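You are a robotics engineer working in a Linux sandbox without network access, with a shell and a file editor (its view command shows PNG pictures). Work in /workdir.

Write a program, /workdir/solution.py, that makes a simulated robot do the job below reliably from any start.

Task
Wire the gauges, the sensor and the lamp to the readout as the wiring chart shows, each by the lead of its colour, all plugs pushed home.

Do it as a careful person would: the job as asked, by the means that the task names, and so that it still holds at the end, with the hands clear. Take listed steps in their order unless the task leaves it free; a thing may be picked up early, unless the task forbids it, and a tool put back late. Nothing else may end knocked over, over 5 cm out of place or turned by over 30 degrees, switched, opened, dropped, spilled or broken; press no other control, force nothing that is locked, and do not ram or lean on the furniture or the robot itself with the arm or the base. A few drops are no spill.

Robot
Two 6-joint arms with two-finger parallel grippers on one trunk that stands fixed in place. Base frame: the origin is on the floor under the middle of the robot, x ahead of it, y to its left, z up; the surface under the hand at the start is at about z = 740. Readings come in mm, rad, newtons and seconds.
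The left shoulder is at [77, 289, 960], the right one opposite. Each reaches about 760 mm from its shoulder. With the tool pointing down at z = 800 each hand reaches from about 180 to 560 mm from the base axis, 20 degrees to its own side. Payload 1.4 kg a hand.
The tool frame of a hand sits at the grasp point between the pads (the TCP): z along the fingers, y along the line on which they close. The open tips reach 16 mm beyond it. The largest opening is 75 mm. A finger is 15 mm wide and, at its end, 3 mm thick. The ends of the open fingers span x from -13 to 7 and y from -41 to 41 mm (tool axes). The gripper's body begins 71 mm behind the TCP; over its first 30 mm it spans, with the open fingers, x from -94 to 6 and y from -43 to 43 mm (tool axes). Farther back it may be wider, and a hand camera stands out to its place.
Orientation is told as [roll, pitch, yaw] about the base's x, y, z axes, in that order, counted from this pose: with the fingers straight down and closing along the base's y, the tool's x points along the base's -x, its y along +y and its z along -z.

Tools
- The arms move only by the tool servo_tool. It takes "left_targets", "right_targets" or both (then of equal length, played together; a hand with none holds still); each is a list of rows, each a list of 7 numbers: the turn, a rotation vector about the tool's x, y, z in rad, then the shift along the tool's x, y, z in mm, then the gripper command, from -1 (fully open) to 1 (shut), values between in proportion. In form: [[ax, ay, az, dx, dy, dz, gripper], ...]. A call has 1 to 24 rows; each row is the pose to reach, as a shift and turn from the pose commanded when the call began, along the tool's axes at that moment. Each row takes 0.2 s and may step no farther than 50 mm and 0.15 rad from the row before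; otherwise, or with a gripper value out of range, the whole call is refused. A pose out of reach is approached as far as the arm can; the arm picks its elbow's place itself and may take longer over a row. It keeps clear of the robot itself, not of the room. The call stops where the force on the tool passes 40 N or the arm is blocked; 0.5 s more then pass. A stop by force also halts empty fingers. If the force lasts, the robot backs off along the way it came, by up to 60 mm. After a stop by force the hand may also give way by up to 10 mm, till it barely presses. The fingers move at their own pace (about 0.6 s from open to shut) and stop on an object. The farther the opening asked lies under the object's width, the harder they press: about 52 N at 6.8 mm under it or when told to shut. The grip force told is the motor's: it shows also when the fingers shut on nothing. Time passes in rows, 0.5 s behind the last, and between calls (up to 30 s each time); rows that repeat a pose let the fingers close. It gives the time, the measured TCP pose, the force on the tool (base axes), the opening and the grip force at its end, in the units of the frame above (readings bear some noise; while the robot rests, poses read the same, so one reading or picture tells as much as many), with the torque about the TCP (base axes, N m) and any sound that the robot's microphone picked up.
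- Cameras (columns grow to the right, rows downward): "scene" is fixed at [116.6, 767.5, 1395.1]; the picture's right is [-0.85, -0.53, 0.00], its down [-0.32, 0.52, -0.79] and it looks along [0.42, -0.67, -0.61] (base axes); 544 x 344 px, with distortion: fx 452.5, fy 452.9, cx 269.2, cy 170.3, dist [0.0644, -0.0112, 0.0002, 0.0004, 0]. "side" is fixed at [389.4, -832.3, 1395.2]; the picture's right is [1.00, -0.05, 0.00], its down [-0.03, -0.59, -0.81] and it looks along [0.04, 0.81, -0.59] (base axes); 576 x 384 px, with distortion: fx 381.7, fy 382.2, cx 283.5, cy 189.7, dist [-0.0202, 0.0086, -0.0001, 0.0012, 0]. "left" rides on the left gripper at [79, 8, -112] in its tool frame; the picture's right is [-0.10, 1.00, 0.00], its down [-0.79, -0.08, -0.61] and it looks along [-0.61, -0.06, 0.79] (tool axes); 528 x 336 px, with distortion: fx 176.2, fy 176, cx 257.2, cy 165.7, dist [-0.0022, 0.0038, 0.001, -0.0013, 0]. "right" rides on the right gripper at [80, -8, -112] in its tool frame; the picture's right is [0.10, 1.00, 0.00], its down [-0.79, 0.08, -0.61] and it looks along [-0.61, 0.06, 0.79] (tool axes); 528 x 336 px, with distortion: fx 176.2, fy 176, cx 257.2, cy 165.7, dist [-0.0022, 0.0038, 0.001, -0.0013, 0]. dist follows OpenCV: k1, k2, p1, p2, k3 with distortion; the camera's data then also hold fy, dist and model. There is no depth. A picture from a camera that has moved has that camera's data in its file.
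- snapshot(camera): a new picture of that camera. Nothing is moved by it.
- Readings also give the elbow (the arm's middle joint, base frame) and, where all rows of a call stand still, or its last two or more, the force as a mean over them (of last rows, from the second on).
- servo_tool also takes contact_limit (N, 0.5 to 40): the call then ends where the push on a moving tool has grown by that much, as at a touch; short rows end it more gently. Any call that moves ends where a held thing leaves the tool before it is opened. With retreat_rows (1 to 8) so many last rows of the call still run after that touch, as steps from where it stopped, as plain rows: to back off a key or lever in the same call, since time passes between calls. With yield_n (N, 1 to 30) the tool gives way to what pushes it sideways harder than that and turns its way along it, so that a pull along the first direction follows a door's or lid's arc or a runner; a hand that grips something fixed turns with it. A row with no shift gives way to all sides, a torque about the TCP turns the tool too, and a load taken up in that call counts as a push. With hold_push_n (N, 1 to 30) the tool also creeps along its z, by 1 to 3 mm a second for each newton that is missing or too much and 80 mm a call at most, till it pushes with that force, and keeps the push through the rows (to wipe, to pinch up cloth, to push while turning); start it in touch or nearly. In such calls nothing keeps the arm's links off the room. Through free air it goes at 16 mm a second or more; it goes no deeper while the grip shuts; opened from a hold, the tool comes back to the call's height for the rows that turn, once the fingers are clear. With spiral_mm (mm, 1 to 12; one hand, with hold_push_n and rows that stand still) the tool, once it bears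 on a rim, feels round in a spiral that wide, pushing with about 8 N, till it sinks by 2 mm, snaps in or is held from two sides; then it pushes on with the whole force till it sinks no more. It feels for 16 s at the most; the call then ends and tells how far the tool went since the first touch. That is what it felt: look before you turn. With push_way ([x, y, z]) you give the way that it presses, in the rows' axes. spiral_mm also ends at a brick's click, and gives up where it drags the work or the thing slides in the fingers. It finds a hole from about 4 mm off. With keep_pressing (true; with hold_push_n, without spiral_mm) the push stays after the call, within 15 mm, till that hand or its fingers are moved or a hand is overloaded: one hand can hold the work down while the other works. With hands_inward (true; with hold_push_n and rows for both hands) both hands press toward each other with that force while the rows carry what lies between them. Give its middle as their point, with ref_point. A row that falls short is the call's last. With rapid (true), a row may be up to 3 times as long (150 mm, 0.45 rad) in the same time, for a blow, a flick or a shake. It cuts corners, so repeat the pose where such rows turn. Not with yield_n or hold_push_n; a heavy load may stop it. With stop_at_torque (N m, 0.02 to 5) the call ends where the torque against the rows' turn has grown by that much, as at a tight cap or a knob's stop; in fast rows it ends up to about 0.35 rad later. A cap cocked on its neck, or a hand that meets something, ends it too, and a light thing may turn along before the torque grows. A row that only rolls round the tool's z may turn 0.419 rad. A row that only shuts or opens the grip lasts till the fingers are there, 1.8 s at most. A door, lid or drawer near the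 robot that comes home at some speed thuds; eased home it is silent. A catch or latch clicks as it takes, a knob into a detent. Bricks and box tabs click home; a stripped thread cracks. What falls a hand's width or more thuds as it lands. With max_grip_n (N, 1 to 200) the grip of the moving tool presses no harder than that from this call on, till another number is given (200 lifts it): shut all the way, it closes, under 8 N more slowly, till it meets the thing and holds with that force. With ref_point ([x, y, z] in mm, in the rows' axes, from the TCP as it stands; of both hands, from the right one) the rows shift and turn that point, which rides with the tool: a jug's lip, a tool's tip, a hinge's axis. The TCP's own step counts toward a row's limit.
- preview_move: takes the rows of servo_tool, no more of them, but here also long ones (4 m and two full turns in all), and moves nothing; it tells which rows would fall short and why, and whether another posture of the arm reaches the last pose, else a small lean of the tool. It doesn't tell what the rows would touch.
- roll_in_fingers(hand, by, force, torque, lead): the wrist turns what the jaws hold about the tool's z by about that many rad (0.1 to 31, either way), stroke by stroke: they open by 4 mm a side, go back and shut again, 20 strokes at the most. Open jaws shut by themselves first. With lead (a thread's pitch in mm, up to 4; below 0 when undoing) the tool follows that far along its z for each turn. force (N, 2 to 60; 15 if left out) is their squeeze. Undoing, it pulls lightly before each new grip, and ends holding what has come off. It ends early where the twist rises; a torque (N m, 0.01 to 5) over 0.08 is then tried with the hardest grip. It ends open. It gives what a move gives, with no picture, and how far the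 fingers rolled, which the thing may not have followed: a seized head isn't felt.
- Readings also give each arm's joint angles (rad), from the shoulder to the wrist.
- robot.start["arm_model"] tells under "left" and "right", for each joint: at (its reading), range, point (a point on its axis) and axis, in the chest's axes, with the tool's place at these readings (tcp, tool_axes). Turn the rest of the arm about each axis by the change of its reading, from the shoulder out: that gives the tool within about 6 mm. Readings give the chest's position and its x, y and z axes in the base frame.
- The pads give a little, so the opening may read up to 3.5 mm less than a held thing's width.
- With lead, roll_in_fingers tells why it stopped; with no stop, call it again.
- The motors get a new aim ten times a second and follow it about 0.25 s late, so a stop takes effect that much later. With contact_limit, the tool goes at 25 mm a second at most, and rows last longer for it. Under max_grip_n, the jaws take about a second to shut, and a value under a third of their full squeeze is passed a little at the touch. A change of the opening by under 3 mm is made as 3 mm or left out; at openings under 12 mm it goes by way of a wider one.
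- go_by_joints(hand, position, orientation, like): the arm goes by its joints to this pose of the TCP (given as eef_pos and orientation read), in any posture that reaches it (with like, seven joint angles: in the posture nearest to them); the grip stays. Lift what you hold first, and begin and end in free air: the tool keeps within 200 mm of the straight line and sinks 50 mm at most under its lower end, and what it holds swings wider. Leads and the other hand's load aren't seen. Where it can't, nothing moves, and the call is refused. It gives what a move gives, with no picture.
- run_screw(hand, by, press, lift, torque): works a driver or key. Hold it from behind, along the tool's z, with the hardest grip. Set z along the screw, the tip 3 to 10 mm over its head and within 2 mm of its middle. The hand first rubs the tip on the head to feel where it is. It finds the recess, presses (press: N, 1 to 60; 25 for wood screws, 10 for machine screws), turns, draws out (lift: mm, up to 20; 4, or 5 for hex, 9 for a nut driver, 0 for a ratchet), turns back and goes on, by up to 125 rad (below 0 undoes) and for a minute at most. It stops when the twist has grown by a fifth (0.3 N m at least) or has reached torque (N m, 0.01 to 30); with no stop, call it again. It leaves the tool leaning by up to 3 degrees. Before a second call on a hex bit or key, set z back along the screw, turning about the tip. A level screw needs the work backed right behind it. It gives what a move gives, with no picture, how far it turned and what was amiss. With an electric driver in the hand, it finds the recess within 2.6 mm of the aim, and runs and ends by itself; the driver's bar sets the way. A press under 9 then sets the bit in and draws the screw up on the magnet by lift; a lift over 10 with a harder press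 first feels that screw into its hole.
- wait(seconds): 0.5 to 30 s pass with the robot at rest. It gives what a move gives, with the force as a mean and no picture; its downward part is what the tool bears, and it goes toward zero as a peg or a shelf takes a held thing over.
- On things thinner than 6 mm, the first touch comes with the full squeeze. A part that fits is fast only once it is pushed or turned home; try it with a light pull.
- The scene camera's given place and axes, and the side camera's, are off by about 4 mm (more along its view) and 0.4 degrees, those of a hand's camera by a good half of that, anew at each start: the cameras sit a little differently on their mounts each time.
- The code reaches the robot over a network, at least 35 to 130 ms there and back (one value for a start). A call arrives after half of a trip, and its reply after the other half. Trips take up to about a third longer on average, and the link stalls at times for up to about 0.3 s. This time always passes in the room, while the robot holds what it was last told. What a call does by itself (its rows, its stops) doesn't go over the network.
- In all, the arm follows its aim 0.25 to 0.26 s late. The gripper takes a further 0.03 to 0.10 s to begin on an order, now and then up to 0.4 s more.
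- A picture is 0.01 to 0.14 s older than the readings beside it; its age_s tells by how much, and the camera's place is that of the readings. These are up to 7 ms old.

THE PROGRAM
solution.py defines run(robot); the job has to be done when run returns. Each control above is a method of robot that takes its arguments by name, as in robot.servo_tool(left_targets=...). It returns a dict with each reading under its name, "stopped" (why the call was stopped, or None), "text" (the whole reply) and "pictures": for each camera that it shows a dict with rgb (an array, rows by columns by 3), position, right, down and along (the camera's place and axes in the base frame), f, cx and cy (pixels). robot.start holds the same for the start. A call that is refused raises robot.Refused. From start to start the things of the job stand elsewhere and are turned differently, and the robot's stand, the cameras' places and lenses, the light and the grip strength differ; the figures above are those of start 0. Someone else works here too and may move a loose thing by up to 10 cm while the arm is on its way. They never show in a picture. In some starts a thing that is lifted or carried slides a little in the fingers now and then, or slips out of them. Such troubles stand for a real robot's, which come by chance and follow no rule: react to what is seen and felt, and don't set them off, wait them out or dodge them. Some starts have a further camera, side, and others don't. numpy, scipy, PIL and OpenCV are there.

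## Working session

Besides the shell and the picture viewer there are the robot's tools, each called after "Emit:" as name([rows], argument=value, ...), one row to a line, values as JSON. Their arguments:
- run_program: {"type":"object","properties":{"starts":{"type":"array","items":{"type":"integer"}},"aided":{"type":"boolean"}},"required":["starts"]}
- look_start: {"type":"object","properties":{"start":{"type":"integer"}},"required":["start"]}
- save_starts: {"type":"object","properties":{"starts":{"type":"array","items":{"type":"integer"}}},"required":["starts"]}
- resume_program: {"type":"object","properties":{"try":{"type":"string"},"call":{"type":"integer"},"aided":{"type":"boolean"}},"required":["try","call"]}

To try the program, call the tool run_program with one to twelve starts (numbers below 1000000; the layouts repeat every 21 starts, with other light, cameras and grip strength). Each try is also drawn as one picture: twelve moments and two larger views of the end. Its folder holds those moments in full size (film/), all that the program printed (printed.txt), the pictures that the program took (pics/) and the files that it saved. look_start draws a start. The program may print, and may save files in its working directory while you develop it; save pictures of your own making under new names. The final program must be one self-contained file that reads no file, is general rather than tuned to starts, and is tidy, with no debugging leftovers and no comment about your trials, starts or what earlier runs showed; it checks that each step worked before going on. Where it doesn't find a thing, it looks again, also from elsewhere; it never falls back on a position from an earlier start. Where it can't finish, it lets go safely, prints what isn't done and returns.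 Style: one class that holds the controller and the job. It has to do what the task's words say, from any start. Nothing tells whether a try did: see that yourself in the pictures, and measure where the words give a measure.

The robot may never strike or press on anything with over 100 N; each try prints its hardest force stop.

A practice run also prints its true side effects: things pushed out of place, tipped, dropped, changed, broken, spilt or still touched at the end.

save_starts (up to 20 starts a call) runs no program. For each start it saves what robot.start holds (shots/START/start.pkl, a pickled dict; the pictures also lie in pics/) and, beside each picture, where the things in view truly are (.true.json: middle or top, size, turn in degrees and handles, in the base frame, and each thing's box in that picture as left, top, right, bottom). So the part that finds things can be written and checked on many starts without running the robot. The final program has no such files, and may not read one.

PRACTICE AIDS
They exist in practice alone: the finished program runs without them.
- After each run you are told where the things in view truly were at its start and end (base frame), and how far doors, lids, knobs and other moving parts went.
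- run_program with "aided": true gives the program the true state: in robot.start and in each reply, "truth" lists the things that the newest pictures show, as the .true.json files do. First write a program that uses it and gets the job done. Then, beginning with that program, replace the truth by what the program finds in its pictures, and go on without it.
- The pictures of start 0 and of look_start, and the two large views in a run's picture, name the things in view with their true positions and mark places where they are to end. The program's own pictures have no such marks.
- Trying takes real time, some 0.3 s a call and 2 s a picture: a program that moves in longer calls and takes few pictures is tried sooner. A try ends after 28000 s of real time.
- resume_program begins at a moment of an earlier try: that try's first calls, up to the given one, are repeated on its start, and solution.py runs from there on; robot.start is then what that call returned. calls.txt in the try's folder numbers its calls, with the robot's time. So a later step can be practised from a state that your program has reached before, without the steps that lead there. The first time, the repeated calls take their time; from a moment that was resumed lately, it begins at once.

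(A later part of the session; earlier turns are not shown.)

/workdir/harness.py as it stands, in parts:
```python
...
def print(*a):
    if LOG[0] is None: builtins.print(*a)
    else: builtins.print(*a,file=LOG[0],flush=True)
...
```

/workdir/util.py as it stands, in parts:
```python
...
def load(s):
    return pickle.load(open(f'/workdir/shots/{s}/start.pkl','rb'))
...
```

```bash
cd /workdir; sed -n 331,641p src/30_job.py; cat harness.py; cat lg.py
```

```text
        view = self.look(hand)
        found = find_plugs(view, colour, plug[:2, 3], 26)
        if not found or found[0][1][:3, 2] @ plug[:3, 2] < 0.8:
            raise Trouble(f"the {colour} plug is not where it was")
        guesses = plug_guesses(view, found[0][1], self.error(hand, self.angles(hand))[1][2, 2])
        for height in (30, 17, 0, None):
            for k, (plug, doubt, score) in enumerate(guesses):
                plug, doubt, share = fit_plug(view, colour, plug, doubt + spread(0.6, 1))
                guesses[k] = (plug, doubt, score + share)
            best = max(guesses, key=lambda guess: guess[2])[0]
            plug = unrolled(best)
            self.note_plug('table %s roll %.0f' % (np.array([g[2] for g in guesses]), np.degrees(twist_of(inverse(plug) @ best)[5])), plug, 0)
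            if height is None:
                break
            tool = self.grasp_pose(plug, *way)
            if self.room(hand, [tool], GRASP_OPENING) < -1:
                raise Trouble(f"there is no room round the {colour} plug")
            self.glide(hand, shift(0, 0, height) @ tool, step=10)
            view = self.look(hand)
        held = inverse(self.where(hand)) @ plug
        self.grip(hand, 0)
        if not self.holds_plug(hand):
            raise Trouble(f"the fingers missed the {colour} plug")
        self.held[hand] = squared(held)
        self.note_plug('held w %.1f' % self.width(hand), held, 0)
        self.glide(hand, shift(0, 0, 45) @ tool)

    def holds_plug(self, hand):
        return PLUG_WIDTHS[0] < self.width(hand) < PLUG_WIDTHS[1]

    def pinch(self, hand, colour, plug, spot, way):
        """Take a lead by its cable, at a spot that is given like a lying plug."""
        self.opening[hand] = GRASP_OPENING + 0.3 * abs(wrap(2 * way[1]) / 2)
        self.travel(hand, shift(0, 0, HOVER) @ self.grasp_pose(spot, *way))
        for height in (25, 10):
            view = self.look(hand)
            tint = likeness(view.rgb, colour).astype(np.float32)
            score, spot = find_cable(lambda points: sample(tint, view.project(points)), spot, 16)
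            self.note_plug('cable %.2f' % score, spot, 0)
            if score < 0.3:
                raise Trouble(f"the {colour} lead is not where it was")
            tool = self.grasp_pose(spot, *way)
            self.glide(hand, shift(0, 0, height) @ tool, step=10)
        for height in range(4, -17, -3):
            self.glide(hand, shift(0, 0, height) @ tool, pressing=True)
            self.show(hand, 'down', shift(0, 0, height) @ tool)
            if self.where(hand)[2, 3] - tool[2, 3] > height + 2.2:
                break
        self.grip(hand, 0)
        self.show(hand, 'pinched')
        if not 1.5 < self.width(hand) < 7:
            self.grip(hand, GRASP_OPENING)
            self.glide(hand, shift(0, 0, 20) @ tool)
            raise Trouble(f"the fingers missed the {colour} lead")
        ahead = lying_plug(*tool[:2, 3], heading_of(tool) - 180 * (abs(way[1]) > 90))
        self.held[hand] = squared(inverse(tool) @ ahead
                                  @ shift(0, 0, np.linalg.norm(plug[:2, 3] - spot[:2, 3])))
        self.glide(hand, shift(0, 0, 20) @ tool)

    def note_plug(self, *args):
        pass

    def plan_rest(self, hand, colour):
        """The tool's pose to lay the held plug in a free place, where it can be taken from behind."""
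        gaps, held = self.gaps(colour, 1), self.held[hand]
        now, shoulder = self.where(hand), self.chain[hand].points[0]
        flip = 180 * (pin_angle(held) > 45)
        slope = np.radians(0 if flip else max(0, pin_angle(held) + 45))
        laid = (shift(min(0, 5 - 30 * np.sin(slope)), 0, 0) @ turn([0, slope, 0])
                @ turn([0, 0, np.radians(flip)]) @ inverse(held))
        options = []
        for x, y, roll in product(range(-60, 141, 20), range(140, 441, 20), range(-90, 91, 15)):
            place = np.array([x, SIDE[hand] * y])
            plug = lying_plug(*place, bearing(place - shoulder[:2]) + roll)
            tool = plug @ laid
            free = at_places(gaps, carry(plug, [(0, 0, z) for z in (-40, -20, 0, 20)]))
            cost = (4 * max(0, 32 - free[1:].min()) + max(0, 15 - free[0])
                    + 0.5 * abs(wrap(heading_of(tool) - heading_of(now)))
                    + 0.12 * np.linalg.norm(tool[:2, 3] - now[:2, 3])
                    + 0.5 * max(0, abs(roll) - 55) + 0.5 * max(0, SIDE[hand] * roll - 30)
                    + 3 * max(0, 45 - self.spare_lead(tool, held)))
            if abs(wrap(roll + flip)) <= 105:
                options.append((cost, plug))
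        for _, plug in sorted(options, key=lambda option: option[0])[:400]:
            tools = (self.grasp_pose(plug, *DEVICE_WAY), plug @ laid)
            if self.room(hand, [*tools, *(shift(0, 0, 90) @ tool for tool in tools)], 80) > 8:
                return plug @ laid
        raise Trouble(f"there is no place to lay the {colour} plug")

    def put_down(self, hand, colour):
        tool = self.plan_rest(hand, colour)
        self.note_plug('rest', tool @ self.held[hand], 0)
        self.bring(hand, shift(0, 0, 30) @ tool)
        self.look(hand)
        self.glide(hand, shift(0, 0, 1) @ tool, step=10)
        self.let_go(hand, GRASP_OPENING)
        self.glide(hand, shift(0, 0, 40) @ tool)

    def let_go(self, hand, opening):
        self.grip(hand, opening)
        self.held[hand] = None

    def options(self, hand, colour, plugs, ways):
        """What can be done with these plugs, the best first, as (ready, action, arguments)."""
        gaps = self.gaps(colour, 0)
        room = {id(plug): at_places(gaps, carry(plug, [(0, 0, -12), (0, 0, 8)])).min() for plug in plugs}
        plugs = sorted(plugs, key=lambda plug: -room[id(plug)])
        for plug in plugs:
            way = self.plan_grasp(hand, plug, ways)
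            if way and room[id(plug)] > 14:
                yield True, self.pick, (plug, way)
        for plug in plugs:
            way = self.plan_grasp(hand, plug, OTHER_WAYS)
            if way:
                yield False, self.pick, (plug, way)
        marks = np.nan_to_num(self.maps[colour])
        for margin in (10, 3, 0):
            for plug in plugs:
                spots = [spot for spot in trace_cable(marks, plug) if at_places(gaps, spot[:3, 3]) > 18]
                for spot in spots:
                    way = self.plan_grasp(hand, spot, CABLE_WAYS, margin)
                    if way:
                        yield False, self.pinch, (plug, spot, way)
                        break

    def fetch(self, hand, colour, ways, skip):
        """Take a loose plug in one of these ways, or else lay it better; tells which was done.

        So many of the best options are skipped, since they have just failed.
        """
        for plugs in self.survey(hand, colour):
            best = next(self.options(hand, colour, plugs, ways), (False,))
            if best[0] or len(plugs) >= (2 if self.tether is None else 1):
                break
        options = list(islice(self.options(hand, colour, plugs, ways), skip + 1))
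        if not options:
            raise Trouble(f"no {colour} plug is found within reach")
        ready, action, arguments = options[skip % len(options)]
        print('  option', ready, action.__name__, arguments[-1])
        action(hand, colour, *arguments)
        if not ready:
            self.put_down(hand, colour)
        return ready

    # ------------------------------------------------------------ plugging in

    def plan_socket(self, hand, name):
        """The socket's frame, turned about its axis so that the arm has room."""
        if name in DEVICE_SOCKETS:
            return socket_frame(name)
        frames = [tool_pose(SOCKETS[name], heading) for heading in range(-60, 61, 10)]
        return max(frames, key=lambda frame: min(12, self.room(
            hand, [frame @ shift(0, 0, z) @ inverse(self.held[hand]) for z in (-30, -75)], 26))
            - 0.05 * abs(heading_of(frame)))

    def check_held(self, hand, colour, stay=1.5):
        """Measure the plug's pose in the fingers anew; gives the line of sight to it."""
        view = self.look(hand).moved(inverse(self.where(hand)))
        if not self.holds_plug(hand):
            raise Trouble(f"the {colour} plug has slipped out")
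        held, clear = find_held(view, colour, self.held[hand], self.width(hand), stay)
        if clear > 1:
            self.held[hand] = held
        self.note_plug('held clear %.1f w %.1f ' % (clear, self.width(hand)) + self.versus(hand), held, 0)
        return unit((held[:3, 3] - view.eye) * (1, 0, 1))

    def stand_up(self, hand, colour):
        """Turn the held plug in a light grip, against the readout's end, till its pin points ahead."""
        held, side = self.held[hand], SIDE[hand]
        wall, tip = HOUSINGS["readout"][3], shift(0, 0, PLUG_HALF[2] + PIN_LENGTH[colour])

        def turned(share):
            angle = np.radians(share * (UPRIGHT - pin_angle(held)))
            return shift(PIVOT) @ turn([0, angle, 0]) @ shift(-PIVOT) @ held

        def tool(share, gap=0):
            pin = tool_pose((-25, side * (wall + 1 + gap), 18), -side * 90, 55 - 20 * share)
            return pin @ inverse(turned(share) @ tip)

        self.travel(hand, tool(0, 14))
        self.look(hand)
        self.glide(hand, tool(0, 3))
        self.grip(hand, 0, LIGHT_GRIP)
        for share in np.linspace(0, 1, 7)[1:]:
            self.glide(hand, tool(share), step=5)
            print('  pivot %.1f' % (side * difference(self.where(hand), tool(share))[1]), self.reading[hand + '_grip_force'])
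        for _ in range(4):
            self.glide(hand, tool(1))
            print('  pivot %.1f' % (side * difference(self.where(hand), tool(1))[1]), self.reading[hand + '_grip_force'])
            if side * difference(self.where(hand), tool(1))[1] < 1.5:
                break
        self.grip(hand, 0)
        shares, here = np.linspace(0, 1.5, 91), self.where(hand)
        gaps = [side * (here @ turned(share) @ tip)[1, 3] - wall - 1 for share in shares]
        self.held[hand] = turned(shares[np.argmin(np.abs(gaps))])
        self.note_plug('held', self.held[hand], 0)
        self.glide(hand, tool(1, 10), shift(0, 0, 45) @ tool(1, 10))
        self.check_held(hand, colour, 0)

    def insert(self, hand, colour, name):
        """Feel for the housing's face beside the socket, then for the socket, and push home."""
        socket = self.plan_socket(hand, name)
        pin = shift(0, 0, PLUG_HALF[2] + PIN_LENGTH[colour])

        def goal(spot, depth):
            return socket @ shift(*spot, depth) @ inverse(self.held[hand] @ pin)

        def place():
            return (inverse(socket) @ self.where(hand) @ self.held[hand] @ pin)[:3, 3]

        def press(spot, force, depth=None):
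            depth = max(place()[2], -1) + 1.2 if depth is None else depth
            self.bear(hand, goal(spot, depth), socket[:3, 3], force * socket[:3, 2])
            if force > 4: print('  press', force, place(), self.reading[hand + '_ft_force'], 'snap' in self.reading['text'])
            return place()[2]

        def probe(spot):
            """How deep the pin goes at this spot under a light push."""
            for depth in (-8, -4):
                self.glide(hand, goal(spot, depth))
            for force in (0, 2):
                depth = press(spot, force)
            for _ in range(8):
                before, depth = depth, press(spot, 4)
                if depth < before + 0.7:
                    break
            return press(spot, 6)

        def push_home(spot):
            """Push harder and harder while the pin goes in; tells whether it has snapped home."""
            for force in range(9, 34, 3):
                depth = press(spot, force)
                home = "snap" in self.reading["text"]
                if home or self.reading["stopped"] or not 0.4 * force < depth < 26:
                    break
            press(spot, 0, min(depth - 3, PIN_LENGTH[colour]))
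            return home

        self.bring(hand, goal((0, 0), -30))
        self.check_held(hand, colour)
        self.glide(hand, goal((0, 0), -14))
        sight = self.check_held(hand, colour)
        short = probe(BESIDE) - FACE_DEPTH
        press(BESIDE, 0, short - 6)
        self.held[hand] = squared(shift(-short * sight / (sight @ self.held[hand][:3, 2]))
                                  @ self.held[hand])
        self.look(hand)
        self.note_plug('held short %.1f ' % short + self.versus(hand), self.held[hand], 0)
        for spot in SEARCH:
            if probe(spot) > FACE_DEPTH + 2 and push_home(place()[:2]):
                break
            press(spot, 0, -6)
        else:
            self.glide(hand, goal((0, 0), -25))
            raise Trouble(f"the {colour} pin did not find its socket")
        self.let_go(hand, 27)
        self.seated[name] = colour
        self.look(hand)
        self.glide(hand, shift(0, 0, 20) @ self.where(hand) @ shift(0, 0, -30))
        self.look(hand)

    # ------------------------------------------------------------ the job

    def connect(self, hand, colour, name):
        """Put a loose plug of this colour into the socket; tells whether that worked."""
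        failures = 0
        for _ in range(ATTEMPTS):
            try:
                ways = [DEVICE_WAY] if name in DEVICE_SOCKETS else READOUT_WAYS
                if not self.fetch(hand, colour, ways, failures):
                    failures = 0
                    continue
                self.mark(f'{name}_held')
                if name in READOUT_SOCKETS:
                    self.stand_up(hand, colour)
                    self.mark(f'{name}_up')
                self.insert(hand, colour, name)
                self.mark(f'{name}_done')
                return True
            except Trouble as trouble:
                print(f"Trying again: {trouble}.")
                failures += 1
                self.recover(hand, colour)
        return False

    def recover(self, hand, colour):
        """Lay down whatever the hand still holds, and lift the hand clear."""
        if self.held[hand] is not None and self.width(hand) > 1.5:
            self.put_down(hand, colour)
        else:
            self.let_go(hand, GRASP_OPENING)

    def park(self, hand):
        self.opening[hand] = GRASP_OPENING
        self.travel(hand, tool_pose((-60, SIDE[hand] * 420, 200), SIDE[hand] * 10))

    def wire(self):
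        for hand in HANDS:
            self.look(hand)
            self.park(hand)
        for colour, device, channel in WIRING:
            hand = "left" if DEVICE_SOCKETS[device][1] > 0 else "right"
            self.colour = colour
            if device not in self.seated:
                self.tether = None
                if not self.connect(hand, colour, device):
                    continue
            self.tether = np.subtract(DEVICE_SOCKETS[device], (44, 0, 0))
            if channel not in self.seated:
                self.connect(hand, colour, channel)
                self.park(hand)
"""Development wrapper: logs, overlays, states for resuming."""
import pickle, os, glob, numpy as np, cv2, time
import wiring
from wiring import *
import builtins
LOG=[None]
def print(*a):
    if LOG[0] is None: builtins.print(*a)
    else: builtins.print(*a,file=LOG[0],flush=True)
wiring.print=print
np.set_printoptions(precision=2,suppress=True,linewidth=220)
def overlay(view,k=2,extra=(),edges=True):
    im=cv2.resize((255*(view.rgb/255)**.75).astype(np.uint8),None,fx=k,fy=k,interpolation=cv2.INTER_CUBIC)
    def dots(P,c):
        for u in (view.project(P)+.5)*k-.5:
            if np.isfinite(u).all() and abs(u).max()<5000: cv2.circle(im,tuple(int(round(x*16)) for x in u),12,c,-1,cv2.LINE_AA,4)
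    if edges:
        P=bench_edges(view)[0]
        if len(P): dots(P,(255,0,255))
        dots(np.array([p for p in SOCKETS.values() if (p-view.eye)@view.frame[:3,2]>20]).reshape(-1,3),(0,255,0))
    for plug in extra:
        dots(carry(plug,box_outline(np.zeros(3),PLUG_HALF,PLUG_ROUNDING,carry(inverse(plug),view.eye),3)[0]),(0,255,255)); dots(carry(plug,[(0,0,z) for z in (18,22,26,30)]),(255,255,0))
    return im
class Spy:
    def __init__(s,robot,job): s._r=robot; s._j=job; s.start=robot.start; s.Refused=robot.Refused; s.n=0; s.truth=None
    def __getattr__(s,name):
        f=getattr(s._r,name)
        def call(**kw):
            r=f(**kw); s.n+=1; s.truth=r.get('truth')
            if r.get('stopped'): print('   STOP',s.n,r['stopped'])
            elif 'out of reach' in r['text']: print('   REACH',s.n)
            return r
        return call
class Dev(Wiring):
    def __init__(s,robot,state=None):
        spy=Spy(robot,s); s.k=0; LOG[0]=open('log.txt','w')
        if state:
            s.__dict__.update(pickle.load(open(glob.glob(f'/workdir/runs/{state[0]}*/state_{state[1]}.pkl')[0],'rb'))); s.robot=spy; spy.n=s.calls
        else: super().__init__(spy); pickle.dump(robot.start,open('start.pkl','wb'))
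    def mark(s,name):
        s.calls=s.robot.n; print('MARK',name,'call',s.calls,'t',s.reading['t'])
        d={k:v for k,v in s.__dict__.items() if k not in('robot','last','raw')}; d['reading']={k:v for k,v in s.reading.items() if k!='pictures'}
        pickle.dump(d,open(f'state_{name}.pkl','wb'))
    def place(s,hand,picture):
        s.raw=picture; return super().place(hand,picture)
    def note(s,hand,view,backing,corr):
        s.k+=1; s.last=view
        print(f'  look {s.k} {hand} call {s.robot.n} backing',round(backing),'corr',corr[:3],np.degrees(corr[3:]),s.versus(hand))
        v=replace(view,rgb=view.rgb.astype(np.uint8),blocked=view.blocked.astype(np.uint8))
        pickle.dump(dict(view=v,raw=s.raw,reading={k:x for k,x in s.reading.items() if k!='pictures'},hand=hand,tool=s.where(hand),read=s.read(hand),held=s.held[hand],truth=s.truth(),colour=getattr(s,'colour',None),mount=s.mounting[hand],width=s.width(hand),seated=dict(s.seated)),open(f'look_{s.k:03d}.pkl','wb'))
    def truth(s):
        if not s.robot.truth: return []
        O=pickle.load(open('/workdir/O.pkl','rb'))[int(os.getcwd().split('start')[-1].split('_')[0])%21]
        return [(t['name'],np.array(t['centre'])-(*O[:2],740),t['yaw'],t['tilt']) for t in s.robot.truth if t['name'].endswith('plug')]
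    def versus(s,hand):
        T=s.truth()
        if not T or s.held[hand] is None: return ''
        P=s.where(hand)@s.held[hand]; t=min(T,key=lambda t:np.linalg.norm(t[1]-P[:3,3]))
        mid=(PIN_LENGTH[t[0].split()[0]]-12)/2
        return 'true-est %s tilt %d est %.0f'%((carry(inverse(P),t[1])-(0,0,mid)).round(1),t[3],np.degrees(np.arccos(abs(P[2,2]))))
    def note_plug(s,tag,plug,share):
        if not tag.startswith('held'): print('  ',tag,plug[:3,3],'heading %.1f pitch %.1f roll %.1f share %.2f'%(heading_of(plug),np.degrees(np.arcsin(plug[2,2])),np.degrees(np.arcsin(plug[2,1])),share))
        else: print('  ',tag,plug[:3,3],'alpha %.1f'%pin_angle(plug),np.degrees(plug[1,[0,2]]),'share %.2f'%share)
    def show(s,hand,tag='',goal=None):
        r=s.reading; T=s.where(hand); d=difference(s.read(hand),s.aim[hand]) if goal is None else difference(T,goal)
        print(tag,'t',r['t'],'p',T[:3,3],'d',d[:3],np.degrees(d[3:]),'F',r[hand+'_ft_force'],'w',r[hand+'_gripper_width'],r[hand+'_grip_force'])
def getlook(run,k):
    d=pickle.load(open(glob.glob(f'/workdir/runs/{run}*/look_{k:03d}.pkl')[0],'rb')); v=d['view']; d['view']=replace(v,rgb=v.rgb.astype(np.float32),blocked=v.blocked.astype(np.float32)); return d
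import sys,glob,re
for run in sys.argv[1:]:
  for f in sorted(glob.glob(f'/workdir/runs/{run}*/log.txt')):
    print('==',f.split('/')[-2]); out=[]
    for l in open(f):
        l=l.rstrip().replace('[0. 0.] share 0.00','').replace('pitch 0.0 roll 0.0 share 0.00','').replace(' share 0.00','')
        l=re.sub(r' \(the readings are from after.*','',l); l=re.sub(r'\s+',' ',l).strip()
        if l.startswith(('look','pivot','down','cable','pinched')): continue
        if l.startswith('table'):
            if out and out[-1].startswith('table'): out.pop()
        m=re.match(r'press (\d+) \[ ?(\S+) (\S+) (\S+) ?\] .* (True|False)',l)
        if m:
            t=(f' | ({float(m[2]):.0f},{float(m[3]):.0f}) ' if m[1]=='6' else ' ')+f'{float(m[4]):.1f}'+('!' if m[5]=='True' else '')
            if out and out[-1].startswith('press'): out[-1]+=t
            else: out.append('press'+t)
            continue
        out.append(l)
    print('\n'.join(out))
```

```bash
cd /workdir; cat src/10_vision.py
```

```text
# ---------------------------------------------------------------- vision

@dataclass
class View:
    """A picture with its camera; `blocked` marks where the robot hides the scene."""

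    rgb: np.ndarray
    frame: np.ndarray
    focal: np.ndarray
    centre: np.ndarray
    lens: np.ndarray
    blocked: np.ndarray

    @classmethod
    def of(cls, picture):
        rotation = nearest_rotation(np.array([picture[k] for k in ("right", "down", "along")]).T)
        return cls(picture["rgb"].astype(np.float32), pose(rotation, picture["position"]),
                   np.array([picture["f"], picture.get("fy", picture["f"])]),
                   np.array([picture["cx"], picture["cy"]]),
                   np.array(picture.get("dist", np.zeros(5)), float),
                   np.zeros(picture["rgb"].shape[:2], np.float32))

    @property
    def eye(self):
        return self.frame[:3, 3]

    def moved(self, correction):
        return replace(self, frame=correction @ self.frame)

    def project(self, points):
        local = (np.asarray(points, float) - self.eye) @ self.frame[:3, :3]
        depth = np.maximum(local[..., 2], 1.0)
        x, y = local[..., 0] / depth, local[..., 1] / depth
        k1, k2, p1, p2, k3 = self.lens
        r = np.minimum(x * x + y * y, 3.5)
        gain = 1 + r * (k1 + r * (k2 + r * k3))
        return self.centre + self.focal * np.stack(
            [x * gain + 2 * p1 * x * y + p2 * (r + 2 * x * x),
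             y * gain + 2 * p2 * x * y + p1 * (r + 2 * y * y)], -1)

    def rays(self, pixels):
        normal = (np.asarray(pixels, float).reshape(-1, 1, 2) - self.centre) / self.focal
        normal = cv2.undistortPoints(normal, np.eye(3), self.lens).reshape(-1, 2)
        return unit(np.c_[normal, np.ones(len(normal))] @ self.frame[:3, :3].T)

    def sees(self, pixels):
        return sample(self.blocked, pixels, outside=1.0) < 0.01

    def block(self, spheres):
        """Mark the picture where these spheres are."""
        around = np.linspace(0, 2 * np.pi, 12, endpoint=False)[:, None]
        for *middle, radius in spheres:
            way = middle - self.eye
            distance = np.linalg.norm(way)
            if way @ self.frame[:3, 2] < 1.2 * radius:
                continue
            a = unit(np.cross(way, self.frame[:3, 1]))
            rim = np.cos(around) * a + np.sin(around) * np.cross(way / distance, a)
            rim = self.project(middle + rim * radius / np.sqrt(1 - (radius / distance) ** 2))
            cv2.fillConvexPoly(self.blocked, np.clip(rim, -9999, 9999).round().astype(np.int32), 1)


def sample(image, pixels, outside=None, method=cv2.INTER_LINEAR):
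    """The image's values at pixels of any shape; beyond its border `outside`, or the border's."""
    shape = pixels.shape[:-1]
    flat = np.clip(pixels, -9999, 9999).reshape(-1, 2).astype(np.float32)
    count = len(flat)
    flat = np.vstack([flat, np.zeros((1024 - count % 1024, 2), np.float32)]).reshape(-1, 1024, 2)
    border = cv2.BORDER_REPLICATE if outside is None else cv2.BORDER_CONSTANT
    values = cv2.remap(image, flat, None, method, borderMode=border, borderValue=outside or 0)
    return values.reshape((-1,) + image.shape[2:])[:count].reshape(shape + image.shape[2:])


def ramp(values, low, high):
    return np.clip((values - low) / (high - low), 0, 1)


def likeness(rgb, colour):
    """For each pixel, from 0 to 1, how much it has this colour."""
    hue, saturation, value = np.moveaxis(cv2.cvtColor(rgb / 255, cv2.COLOR_RGB2HSV), -1, 0)
    if colour == "black":
        around = cv2.morphologyEx(cv2.blur(value, (3, 3)), cv2.MORPH_CLOSE, np.ones((41, 41)))
        value = value / (around + 0.02)
        return ramp(value, 0.7, 0.3) * ramp(saturation * value, 0.2, 0.1)
    off = np.abs((hue - HUES[colour] + 180) % 360 - 180)
    width = 25 if colour in ("blue", "green") else 12
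    return ramp(off, width + 2, width - 4) * ramp(saturation, 0.22, 0.52) * ramp(value, 0.08, 0.16)


def image_normals(view, points, ways):
    pixels = view.project(points)
    along = unit(view.project(points + 0.5 * ways) - pixels)
    return pixels, along, np.stack([-along[..., 1], along[..., 0]], -1)


def find_edges(view, points, ways, reach):
    """Search across each projected edge for the picture's; gives pixels, normals, strength."""
    pixels, along, normal = image_normals(view, points, ways)
    steps = np.arange(-reach - 1, reach + 1.01, 0.25)
    grid = (pixels[:, None, None] + normal[:, None, None] * steps[:, None, None]
            + along[:, None, None] * np.array([-1.0, 0, 1])[:, None])
    profile = sample(view.rgb, grid, method=cv2.INTER_CUBIC).mean(2)
    change = np.linalg.norm(profile[:, 6:] - profile[:, :-6], axis=2)
    peak = change.argmax(1)
    inner = np.clip(peak, 1, change.shape[1] - 2)
    a, b, c = (change[np.arange(len(peak)), inner + k] for k in (-1, 0, 1))
    offset = steps[inner + 3] + 0.125 * (a - c) / np.minimum(a - 2 * b + c, -1e-6)
    found = pixels + normal * offset[:, None]
    clear = view.sees(found + 2 * normal) & view.sees(found - 2 * normal)
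    return found, normal, np.where((peak == inner) & clear, b, 0)


def edge_evidence(view, points, ways, weights, frames, blur):
    """For each of the frames, how well the picture's edges back the edges carried by it."""
    image = cv2.GaussianBlur(view.rgb, (0, 0), blur)
    across = blur * image_normals(view, points, ways)[2]
    pixels = view.project(points @ frames[:, :3, :3].swapaxes(1, 2) + frames[:, None, :3, 3])
    change = np.linalg.norm(sample(image, pixels + across) - sample(image, pixels - across), axis=2)
    return ((np.minimum(change, 35) - 12) * view.sees(pixels)) @ weights


def fit_step(view, frame, points, found, normals, weights, scale, prior):
    """One robust step that moves `frame` (in its own axes) so that its points meet the picture's.

    The prior is the frame that was expected and the inverse of its covariance.
    """
    pixels = view.project(carry(frame, points))
    error = ((found - pixels) * normals).sum(1)
    slope = np.stack([((view.project(carry(frame, points + step)) - pixels) * normals).sum(1) * 10
                      for step in 0.1 * np.eye(3)], 1)
    jacobian = np.c_[slope, np.cross(points, slope)]
    weights = weights / (1 + (error / scale) ** 2) ** 2
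    expected, information = prior
    total = jacobian.T @ (jacobian * weights[:, None]) + information
    pull = jacobian.T @ (weights * error) + information @ twist_of(inverse(frame) @ expected)
    return frame @ screw(np.linalg.solve(total, pull)), error, total


def spread(millimetres, degrees):
    """The covariance of a pose with these standard deviations."""
    return np.diag(sizes(millimetres, degrees) ** 2)


def bench_edges(view):
    """The edges of the housings and of the display that this view can see, and their weights.

    Edges that crowd together in the picture are easily mistaken and count for little.
    """
    low, high = box_limits(HOUSINGS.values())
    parts = [box_outline((a + b) / 2, (b - a) / 2, HOUSING_ROUNDING, view.eye, 4)
             for a, b in zip(low, high)]
    x0, x1, y0, y1 = DISPLAY
    top = HOUSINGS["readout"][4]
    long = [(x, y, top) for x in (x0, x1) for y in np.linspace(y0 + 3, y1 - 3, 28)]
    short = [(x, y, top) for y in (y0, y1) for x in np.linspace(x0 + 3, x1 - 3, 7)]
    parts.append((np.array(long + short), np.repeat(np.eye(3)[[1, 0]], [56, 14], 0), np.ones(70)))
    points, ways, outer = (np.concatenate(part) for part in zip(*parts))
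    keep = ~hidden(points, view.eye, low + 1.5, high - 1.5) & view.sees(view.project(points))
    keep &= ((points - view.eye) @ view.frame[:3, 2] > 25)
    keep &= ~hidden(points, view.eye, *box_limits(FITTINGS, HOUSINGS["lamp"][4]))
    points, ways, outer = points[keep], ways[keep], outer[keep]
    pixels, along, normal = image_normals(view, points, ways)
    apart = pixels - pixels[:, None]
    along, across = (np.abs(np.einsum("ijk,ik->ij", apart, way)) for way in (along, normal))
    in_line = ((along < 4) & (across < 0.7)).sum(1)
    beside = ((along < 4) & (across < 4)).sum(1) > in_line
    weights = np.where(outer, 1.0, 0.3) * np.where(points[:, 2] < 3, 0.7, 1)
    weights *= np.where(beside, 0.2, 1)
    keep = np.arange(len(points)) % np.maximum(in_line // 2, 1) == 0
    return points[keep], ways[keep], weights[keep]


def socket_frame(name):
    """At the socket's mouth, with z the way in."""
    return tool_pose(SOCKETS[name], 0, 90 if name in DEVICE_SOCKETS else 0)


def find_socket(view, name, reach=2.0):
    """The pixel of a socket's dark hole in its light ring, or None."""
    frame = socket_frame(name)
    radius = 3.0 if name in WIDE_SOCKETS else 2.0
    around = np.linspace(0, 2 * np.pi, 12, endpoint=False)
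    circle = np.c_[np.cos(around), np.sin(around), np.zeros(12)]
    hole, ring = (view.project(carry(frame, circle * r)) for r in (0.45 * radius, radius + 0.8))
    if (unit(frame[:3, 3] - view.eye) @ frame[:3, 2] < 0.3 or np.ptp(ring, axis=0).min() < 3.5
            or not view.sees(ring).all()):
        return None
    steps = np.arange(-reach, reach + 0.01, 0.1)
    moves = np.stack(np.meshgrid(steps, steps), -1).reshape(-1, 1, 2)
    grey = np.log(view.rgb.mean(2) + 10)
    inside, outside = (sample(grey, p + moves, method=cv2.INTER_CUBIC) for p in (hole, ring))
    score = outside.mean(1) - inside.mean(1)
    best = score.argmax()
    even = (outside[best] - inside[best].mean()).min() > 0.3 * score[best]
    if score[best] < 0.12 or not even or np.abs(moves[best]).max() > reach - 0.15:
        return None
    return view.project(frame[:3, 3]) + moves[best, 0]


def fit_bench(view, pivot, doubt, frame):
    """Fit the bench, first taken to have its pivot at `frame`, to the picture.

    Gives that frame, its covariance and the weight of the edges that back it.
    """
    prior = (shift(pivot), np.linalg.inv(doubt))
    points, ways, weights = bench_edges(view.moved(shift(pivot) @ inverse(frame)))
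    if len(points) < 10:
        return frame, doubt, 0
    holes = {}
    for reach in (4, 3, 2.5, 2, 1.5, 1.5, 1.5):
        now = view.moved(shift(pivot) @ inverse(frame))
        found, normals, strength = find_edges(now, points, ways, reach)
        if reach == 2:
            holes = {name: find_socket(now, name) for name in SOCKETS}
            holes = {name: pixel for name, pixel in holes.items() if pixel is not None}
        spots = np.reshape([SOCKETS[name] for name in holes], (-1, 3)).repeat(2, 0)
        pixels = np.reshape(list(holes.values()), (-1, 2)).repeat(2, 0)
        trust = np.r_[weights * ramp(strength, 8, 30), np.full(len(spots), 6.0)]
        frame, error, total = fit_step(
            view, frame, np.vstack([points, spots]) - pivot, np.vstack([found, pixels]),
            np.vstack([normals, np.tile(np.eye(2), (len(holes), 1))]), 2 * trust, reach / 2, prior)
    return frame, np.linalg.inv(total), trust @ np.exp(-(error / 0.7) ** 2)


def register(view, pivot, doubt):
    """Correct a view's pose by the bench that it shows.

    The view may be off by a shift and a turn about the pivot, of the covariance `doubt`.
    Gives the correction, its covariance and the weight of the edges that back it.
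    """
    points, ways, weights = bench_edges(view)
    if len(points) < 10:
        return np.eye(4), doubt, 0
    root, dice = np.linalg.cholesky(doubt), np.random.default_rng(0)
    guess, starts = np.zeros(6), [shift(pivot)]
    for width, blur in ((1.3, 3.0), (0.4, 2.0), (0.15, 1.2)):
        draws = guess + width * dice.standard_normal((600, 6))
        frames = np.array([shift(pivot) @ screw(root @ draw) @ shift(-pivot) for draw in draws])
        score = edge_evidence(view, points, ways, weights, frames, blur) - 4 * (draws ** 2).sum(1)
        guess = draws[score.argmax()]
    starts.append(shift(pivot) @ screw(root @ guess))
    fits = [fit_bench(view, pivot, doubt, start) for start in starts]
    strain = [np.sum(np.linalg.solve(root, twist_of(shift(-pivot) @ fit[0])) ** 2) for fit in fits]
    frame, covariance, backing = fits[np.argmax([fit[2] for fit in fits] - 0.5 * np.array(strain))]
    return shift(pivot) @ inverse(frame), covariance, backing


def locate_bench(views):
    """The bench frame in the base frame, from views given in the base frame."""
    marks = {"blue": "micrometer", "green": "ring gauge", "yellow": "sensor"}
    grid = np.stack(np.meshgrid(np.arange(200, 520, 5.0), np.arange(-260, 260, 5.0),
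                                [TABLE_HEIGHT], indexing="ij"), -1).reshape(-1, 3)
    score = np.zeros(len(grid))
    for view in views:
        for colour, name in marks.items():
            x0, x1, y0, y1, top = HOUSINGS[name]
            spots = [(x, y, z) for y in np.linspace(y0 + 6, y1 - 6, 4)
                     for x, z in ((x0, 8), (x0, 30), (x0 + 6, top), (x0 + 25, top), (x1 - 5, top))]
            image = cv2.GaussianBlur(likeness(view.rgb, colour), (0, 0), 1.5)
            score += sample(image, view.project(grid[:, None] + spots), outside=0.0).mean(1)
    rough = shift(grid[score.argmax()])
    steps = np.arange(-36, 37, 3.0)
    frames = np.array([shift(x, y, 0) @ turn([0, 0, np.radians(angle)])
                       for x in steps for y in steps for angle in range(-6, 7, 2)])
    score = np.zeros(len(frames))
    for view in views:
        view = view.moved(inverse(rough))
        points, ways, weights = bench_edges(view)
        if len(points):
            score += edge_evidence(view, points[::2], ways[::2], weights[::2], frames, 1.5)
    return rough @ frames[score.argmax()]
```

```bash
cd /workdir; python lg.py 025_start2 | cut -c1-200 | tail -75; nproc
```

```text
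Trying again: the black plug is not where it was.
found 0.74 [ 1.62 -144.02 8. ] heading -105.0
found 0.60 [ 250.6 -360.91 8. ] heading -27.0
found 0.50 [ 483.95 -417.11 8. ] heading -99.0
option False pick (15, 0)
Trying again: the black plug is not where it was.
found 0.98 [ 60.3 -147.47 8. ] heading -66.0
found 0.97 [ 13.87 -184.29 8. ] heading -57.0
option False pick (15, 0)
Trying again: the orange plug is not where it was.
found 0.96 [ 14.02 -183.98 8. ] heading -57.0
found 0.95 [ 60.38 -148.26 8. ] heading -63.0
option False pick (15, 0)
table [3.04 2.86 2.89 2.57 2.54] roll 0 [ 16.27 -186.92 6.9 ] heading -66.7 pitch -0.1 roll 0.0
held w 15.1 [-3.34 -0.55 17.41] alpha -75.2 [-0.25 -0.46]
rest [ 20. -240. 8.] heading -41.4
found 1.00 [ 15.2 -243.55 8. ] heading 126.0
found 0.93 [ 59.01 -146.44 8. ] heading -51.0
option False pick (15, 180)
Trying again: the orange plug is not where it was.
found 1.00 [ 15.33 -244.03 8. ] heading 126.0
found 0.94 [ 59.05 -147.03 8. ] heading -48.0
option False pick (15, 0)
Trying again: the orange plug is not where it was.
found 0.99 [ 15.88 -243.95 8. ] heading 126.0
found 0.95 [ 59.35 -146.76 8. ] heading -51.0
option False pinch (20, 180)
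rest [ 60. -240. 8.] heading -115.1
found 0.92 [ 50.17 -232.27 8. ] heading 78.0
found 0.91 [ 70.09 -205.86 8. ] heading 102.0
option True pick (40, 0)
table [0.96 0.64 0.68 0.68 0.5 ] roll 0 [ 70.88 -205.3 7.93] heading 105.5 pitch -0.4 roll 0.0
Trying again: the right hand cannot reach its goal.
found 0.92 [ 50.55 -231.74 8. ] heading 78.0
found 0.90 [ 70.59 -204.78 8. ] heading 102.0
option False pick (15, 0)
table [3.61 3.18 3.36 1.54 1.82] roll -0 [ 50.97 -232.36 8.87] heading 75.5 pitch -0.4 roll 0.0
held w 15.1 [-4.44 -1.01 12.87] alpha -74.8 [ 0.01 -0.14]
rest [ 60. -240. 8.] heading 49.9
found 0.85 [ 69.75 -208.15 8. ] heading 93.0
found 0.77 [ 65.53 -235.88 8. ] heading 42.0
option True pick (40, 0)
Trying again: the orange plug is not where it was.
found 0.85 [ 69.89 -207.14 8. ] heading 93.0
found 0.77 [ 65.87 -235.18 8. ] heading 42.0
option True pick (40, 0)
table [1.61 1.5 1.43 1.18 1.46] roll 1 [ 66.25 -207.78 9.25] heading 68.1 pitch -4.6 roll 0.0
held w 15.1 [-2.43 2.31 14.91] alpha -45.1 [0.51 0.36]
MARK lamp_held call 1121 t 1446.3
held clear 0.5 w 15.1 true-est [ 2.4 -1.4 -1.4] tilt 94 est 90 [-1.56 0. 15.48] alpha -63.8
held clear 0.7 w 15.1 true-est [ 2.2 -1.6 -1.2] tilt 95 est 90 [-1.74 0. 15.37] alpha -65.1
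press | (1,9) 7.3
held short 5.3 true-est [ 3.4 -1.5 4.6] tilt 94 est 90 [ 0.52 0. 10.35] alpha -45.1
press | (-2,1) 4.9 6.2 7.6 9.1 13.2!
MARK lamp_done call 1153 t 1476.2
found 0.72 [ 122.57 -215.12 8. ] heading 132.0
Trying again: no orange plug is found within reach.
found 0.73 [ 124.05 -210.16 8. ] heading 177.0
Trying again: no orange plug is found within reach.
found 0.73 [ 122.33 -213.86 8. ] heading 126.0
Trying again: no orange plug is found within reach.
found 0.73 [ 124.11 -210.09 8. ] heading 171.0
Trying again: no orange plug is found within reach.
found 0.73 [ 122.82 -214.44 8. ] heading 126.0
Trying again: no orange plug is found within reach.
found 0.72 [ 122.62 -213.78 8. ] heading 129.0
Trying again: no orange plug is found within reach.
found 0.73 [ 122.54 -214.57 8. ] heading 126.0
Trying again: no orange plug is found within reach.
found 0.72 [ 122.25 -214.01 8. ] heading 126.0
Trying again: no orange plug is found within reach.
found 0.72 [ 122.58 -214.7 8. ] heading 126.0
Trying again: no orange plug is found within reach.
found 0.72 [ 122.33 -213.86 8. ] heading 126.0
Trying again: no orange plug is found within reach.
2
```

View /workdir/runs/025_start2/film.png

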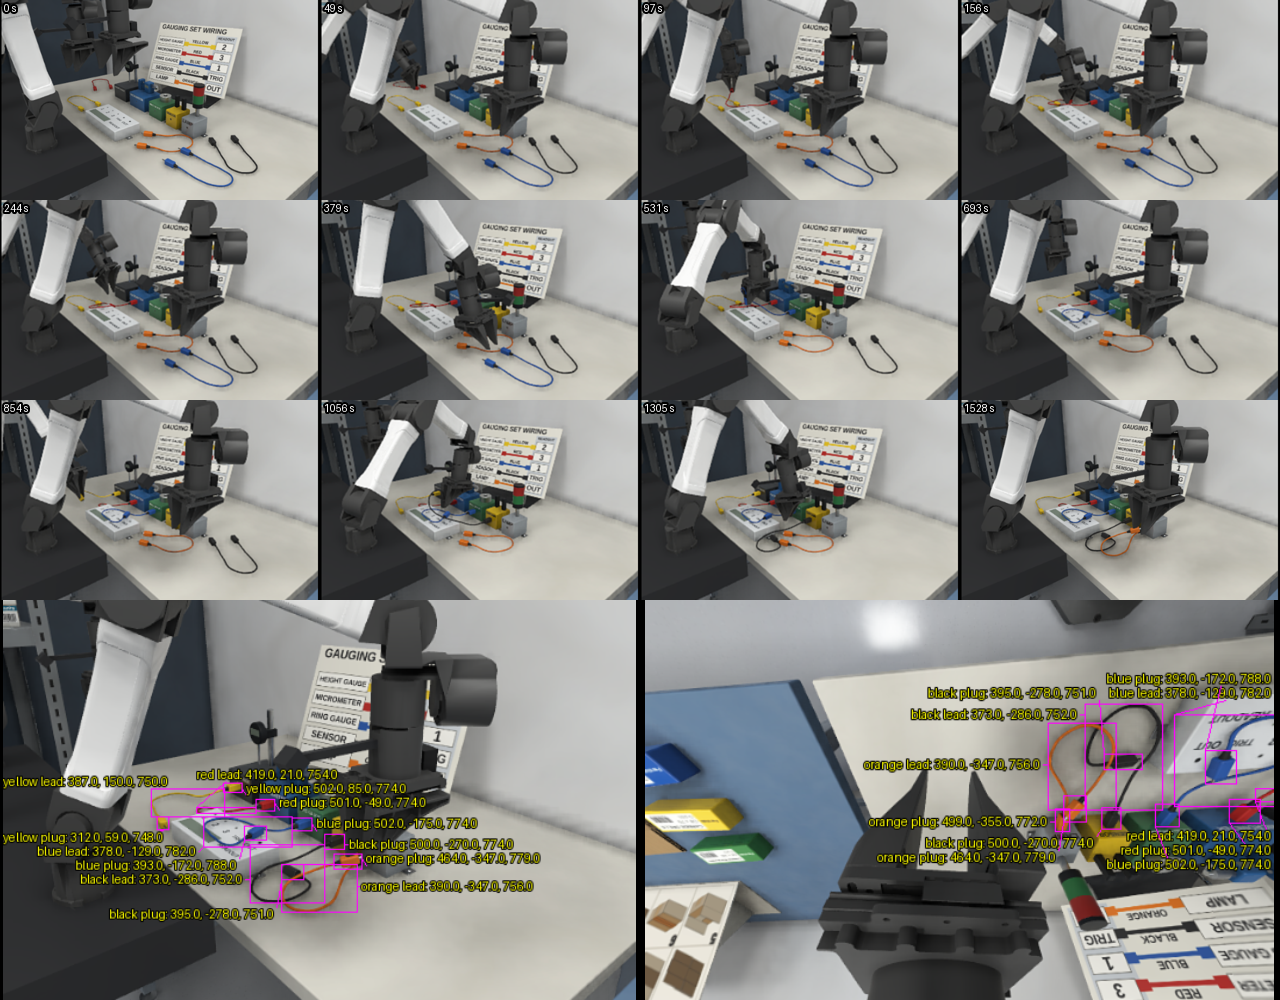

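```bash
cd /workdir; which gcc cc g++ clang; python -c "import mujoco" 2>&1 | tail -1; python -c "import numba" 2>&1 | tail -1; cat sheet.py; cat t21.py | head -30; cat util.py; ls shots/0 shots/0/pics; python - <<'E'
import json,glob
f=sorted(glob.glob('/workdir/shots/0/**/*.true.json',recursive=True))[0]
d=json.load(open(f)); print(type(d)); 
for t in (d if isinstance(d,list) else d['things'])[:40]:
    if 'lead' in t['name'] or 'plug' in t['name']: print(t)
E
```

```text
ModuleNotFoundError: No module named 'numba'
import sys; from harness import *; import util
run=sys.argv[1]; ks=[int(x) for x in sys.argv[2].split(',')]; k=float(sys.argv[3]) if len(sys.argv)>3 else 1.5; crop=int(sys.argv[4]) if len(sys.argv)>4 else 0
ims=[]
for n in ks:
    d=getlook(run,n); ex=[] if d['held'] is None else [d['tool']@d['held']]
    im=overlay(d['view'],k,ex if len(sys.argv)<6 else [],len(sys.argv)<6)
    if crop: im=im[int((160-crop)*k):int((160+crop)*k),int((257-crop)*k):int((257+crop)*k)]
    ims.append(util.lab(im[::-1,::-1],n))
util.save('a',util.grid(ims,max(1,min(len(ims),1600//ims[0].shape[1]))))
import sys,pickle; from harness import *
O=pickle.load(open('O.pkl','rb'))
def job(s):
    st=pickle.load(open(f'shots/{s}/start.pkl','rb'))
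    j=Wiring.__new__(Wiring); j.to_bench=shift(-O[s][0],-O[s][1],-740)
    chest=j.to_bench@pose(np.transpose(st["chest axes"]),st["chest position"])
    j.chain={h:Chain.of(st['arm_model'][h],chest) for h in HANDS}; j.fixes={h:[] for h in HANDS}; j.seated={}; return j
if __name__=='__main__':
  j=job(0); print(np.degrees(j.chain['left'].limits))
  plug=lying_plug(0,0,180); tool=j.grasp_pose(plug,-30,180); held=squared(inverse(tool)@plug@turn([0,0,np.pi])); print(held)
  for s in range(21):
    j=job(s); out=[]
    for c,dev,ch in WIRING:
        hand='left' if DEVICE_SOCKETS[dev][1]>0 else 'right'
        r={h:j.room(hand,[tool_pose(SOCKETS[ch],h)@shift(0,0,z)@inverse(held) for z in (-16,-75)],26) for h in range(-50,51,10)}
        ok=[h for h in r if r[h]>3]
        out.append(f"{ch}:{min(ok) if ok else '-'}..{max(ok) if ok else '-'}({max(r.values()):.0f})")
        j.seated[dev]=c; j.seated[ch]=c
    print(s,np.round(O[s][:2]),*out)
import cv2, numpy as np, pickle, json, glob
def load(s):
    return pickle.load(open(f'/workdir/shots/{s}/start.pkl','rb'))
def save(name, rgb, scale=1):
    if scale!=1: rgb=cv2.resize(rgb,None,fx=scale,fy=scale,interpolation=cv2.INTER_CUBIC)
    cv2.imwrite(f'/workdir/v/{name}.png', rgb[...,::-1] if rgb.ndim==3 else rgb)
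def grid(ims, cols):
    h=max(i.shape[0] for i in ims); w=max(i.shape[1] for i in ims)
    rows=(len(ims)+cols-1)//cols
    out=np.zeros((rows*h,cols*w,3),np.uint8)
    for k,i in enumerate(ims):
        if i.ndim==2: i=np.dstack([i]*3)
        r,c=divmod(k,cols); out[r*h:r*h+i.shape[0],c*w:c*w+i.shape[1]]=i
    return out
def lab(im,t):
    im=np.ascontiguousarray(im).copy(); cv2.putText(im,str(t),(3,14),cv2.FONT_HERSHEY_SIMPLEX,0.5,(255,0,255),1,cv2.LINE_AA); return im
shots/0:
pics
start.pkl

shots/0/pics:
000_left.json
000_left.png
000_left.true.json
000_right.json
000_right.png
000_right.true.json
000_scene.json
000_scene.png
000_scene.true.json
000_side.json
000_side.png
000_side.true.json
<class 'dict'>
{'name': 'yellow lead', 'centre': [444.0, 311.0, 743.0], 'corners': [[371.0, 260.0, 748.0], [441.0, 222.0, 748.0], [490.0, 355.0, 742.0], [446.0, 371.0, 742.0]], 'top_z': 748.0, 'box': [319, 105, 388, 156]}
{'name': 'yellow plug', 'centre': [428.0, 198.0, 748.0], 'size': [16.0, 16.0, 58.0], 'yaw': 58.0, 'tilt': 90, 'foot_top_z': [740.0, 756.0], 'box': [296, 128, 320, 141]}
{'name': 'yellow plug', 'centre': [358.0, 237.0, 748.0], 'size': [16.0, 16.0, 58.0], 'yaw': 76.0, 'tilt': 90, 'foot_top_z': [740.0, 756.0], 'box': [319, 91, 346, 108]}
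{'name': 'red lead', 'centre': [514.0, 450.0, 743.0], 'corners': [[465.0, 483.0, 742.0], [503.0, 362.0, 748.0], [578.0, 389.0, 748.0], [529.0, 503.0, 742.0]], 'top_z': 748.0, 'box': [376, 139, 443, 182]}
{'name': 'red plug', 'centre': [587.0, 363.0, 748.0], 'size': [16.0, 16.0, 58.0], 'yaw': 105.0, 'tilt': 90, 'foot_top_z': [740.0, 756.0], 'box': [356, 179, 376, 190]}
{'name': 'red plug', 'centre': [512.0, 336.0, 748.0], 'size': [16.0, 16.0, 58.0], 'yaw': 125.0, 'tilt': 90, 'foot_top_z': [740.0, 756.0], 'box': [350, 156, 376, 168]}
{'name': 'blue lead', 'centre': [457.0, -418.0, 744.0], 'corners': [[417.0, -339.0, 749.0], [433.0, -469.0, 742.0], [486.0, -473.0, 742.0], [495.0, -339.0, 748.0]], 'top_z': 749.0, 'box': [8, 144, 82, 174]}
{'name': 'blue plug', 'centre': [495.0, -312.0, 748.0], 'size': [16.0, 16.0, 58.0], 'yaw': 138.0, 'tilt': 90, 'foot_top_z': [740.0, 756.0], 'box': [81, 167, 106, 176]}
{'name': 'blue plug', 'centre': [417.0, -312.0, 748.0], 'size': [16.0, 16.0, 58.0], 'yaw': -90.0, 'tilt': 89, 'foot_top_z': [740.0, 757.0], 'box': [55, 139, 84, 149]}
{'name': 'black lead', 'centre': [597.0, -425.0, 743.0], 'corners': [[548.0, -351.0, 748.0], [574.0, -478.0, 742.0], [633.0, -470.0, 742.0], [627.0, -341.0, 748.0]], 'top_z': 748.0, 'box': [55, 186, 112, 210]}
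{'name': 'black plug', 'centre': [624.0, -317.0, 748.0], 'size': [16.0, 16.0, 54.0], 'yaw': 95.0, 'tilt': 90, 'foot_top_z': [740.0, 756.0], 'box': [112, 201, 128, 209]}
{'name': 'black plug', 'centre': [545.0, -327.0, 748.0], 'size': [16.0, 16.0, 54.0], 'yaw': 89.0, 'tilt': 90, 'foot_top_z': [740.0, 756.0], 'box': [90, 181, 110, 191]}
{'name': 'orange lead', 'centre': [420.0, -273.0, 743.0], 'corners': [[375.0, -311.0, 742.0], [434.0, -331.0, 742.0], [482.0, -210.0, 748.0], [405.0, -185.0, 748.0]], 'top_z': 748.0, 'box': [55, 122, 130, 166]}
{'name': 'orange plug', 'centre': [489.0, -186.0, 748.0], 'size': [16.0, 16.0, 54.0], 'yaw': 74.0, 'tilt': 90, 'foot_top_z': [740.0, 756.0], 'box': [130, 162, 155, 172]}
{'name': 'orange plug', 'centre': [413.0, -162.0, 748.0], 'size': [16.0, 16.0, 54.0], 'yaw': 79.0, 'tilt': 90, 'foot_top_z': [740.0, 756.0], 'box': [123, 133, 151, 144]}which: no gcc in (/usr/local/sbin:/usr/local/bin:/usr/sbin:/usr/bin:/sbin:/bin)
which: no cc in (/usr/local/sbin:/usr/local/bin:/usr/sbin:/usr/bin:/sbin:/bin)
which: no g++ in (/usr/local/sbin:/usr/local/bin:/usr/sbin:/usr/bin:/sbin:/bin)
which: no clang in (/usr/local/sbin:/usr/local/bin:/usr/sbin:/usr/bin:/sbin:/bin)
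```

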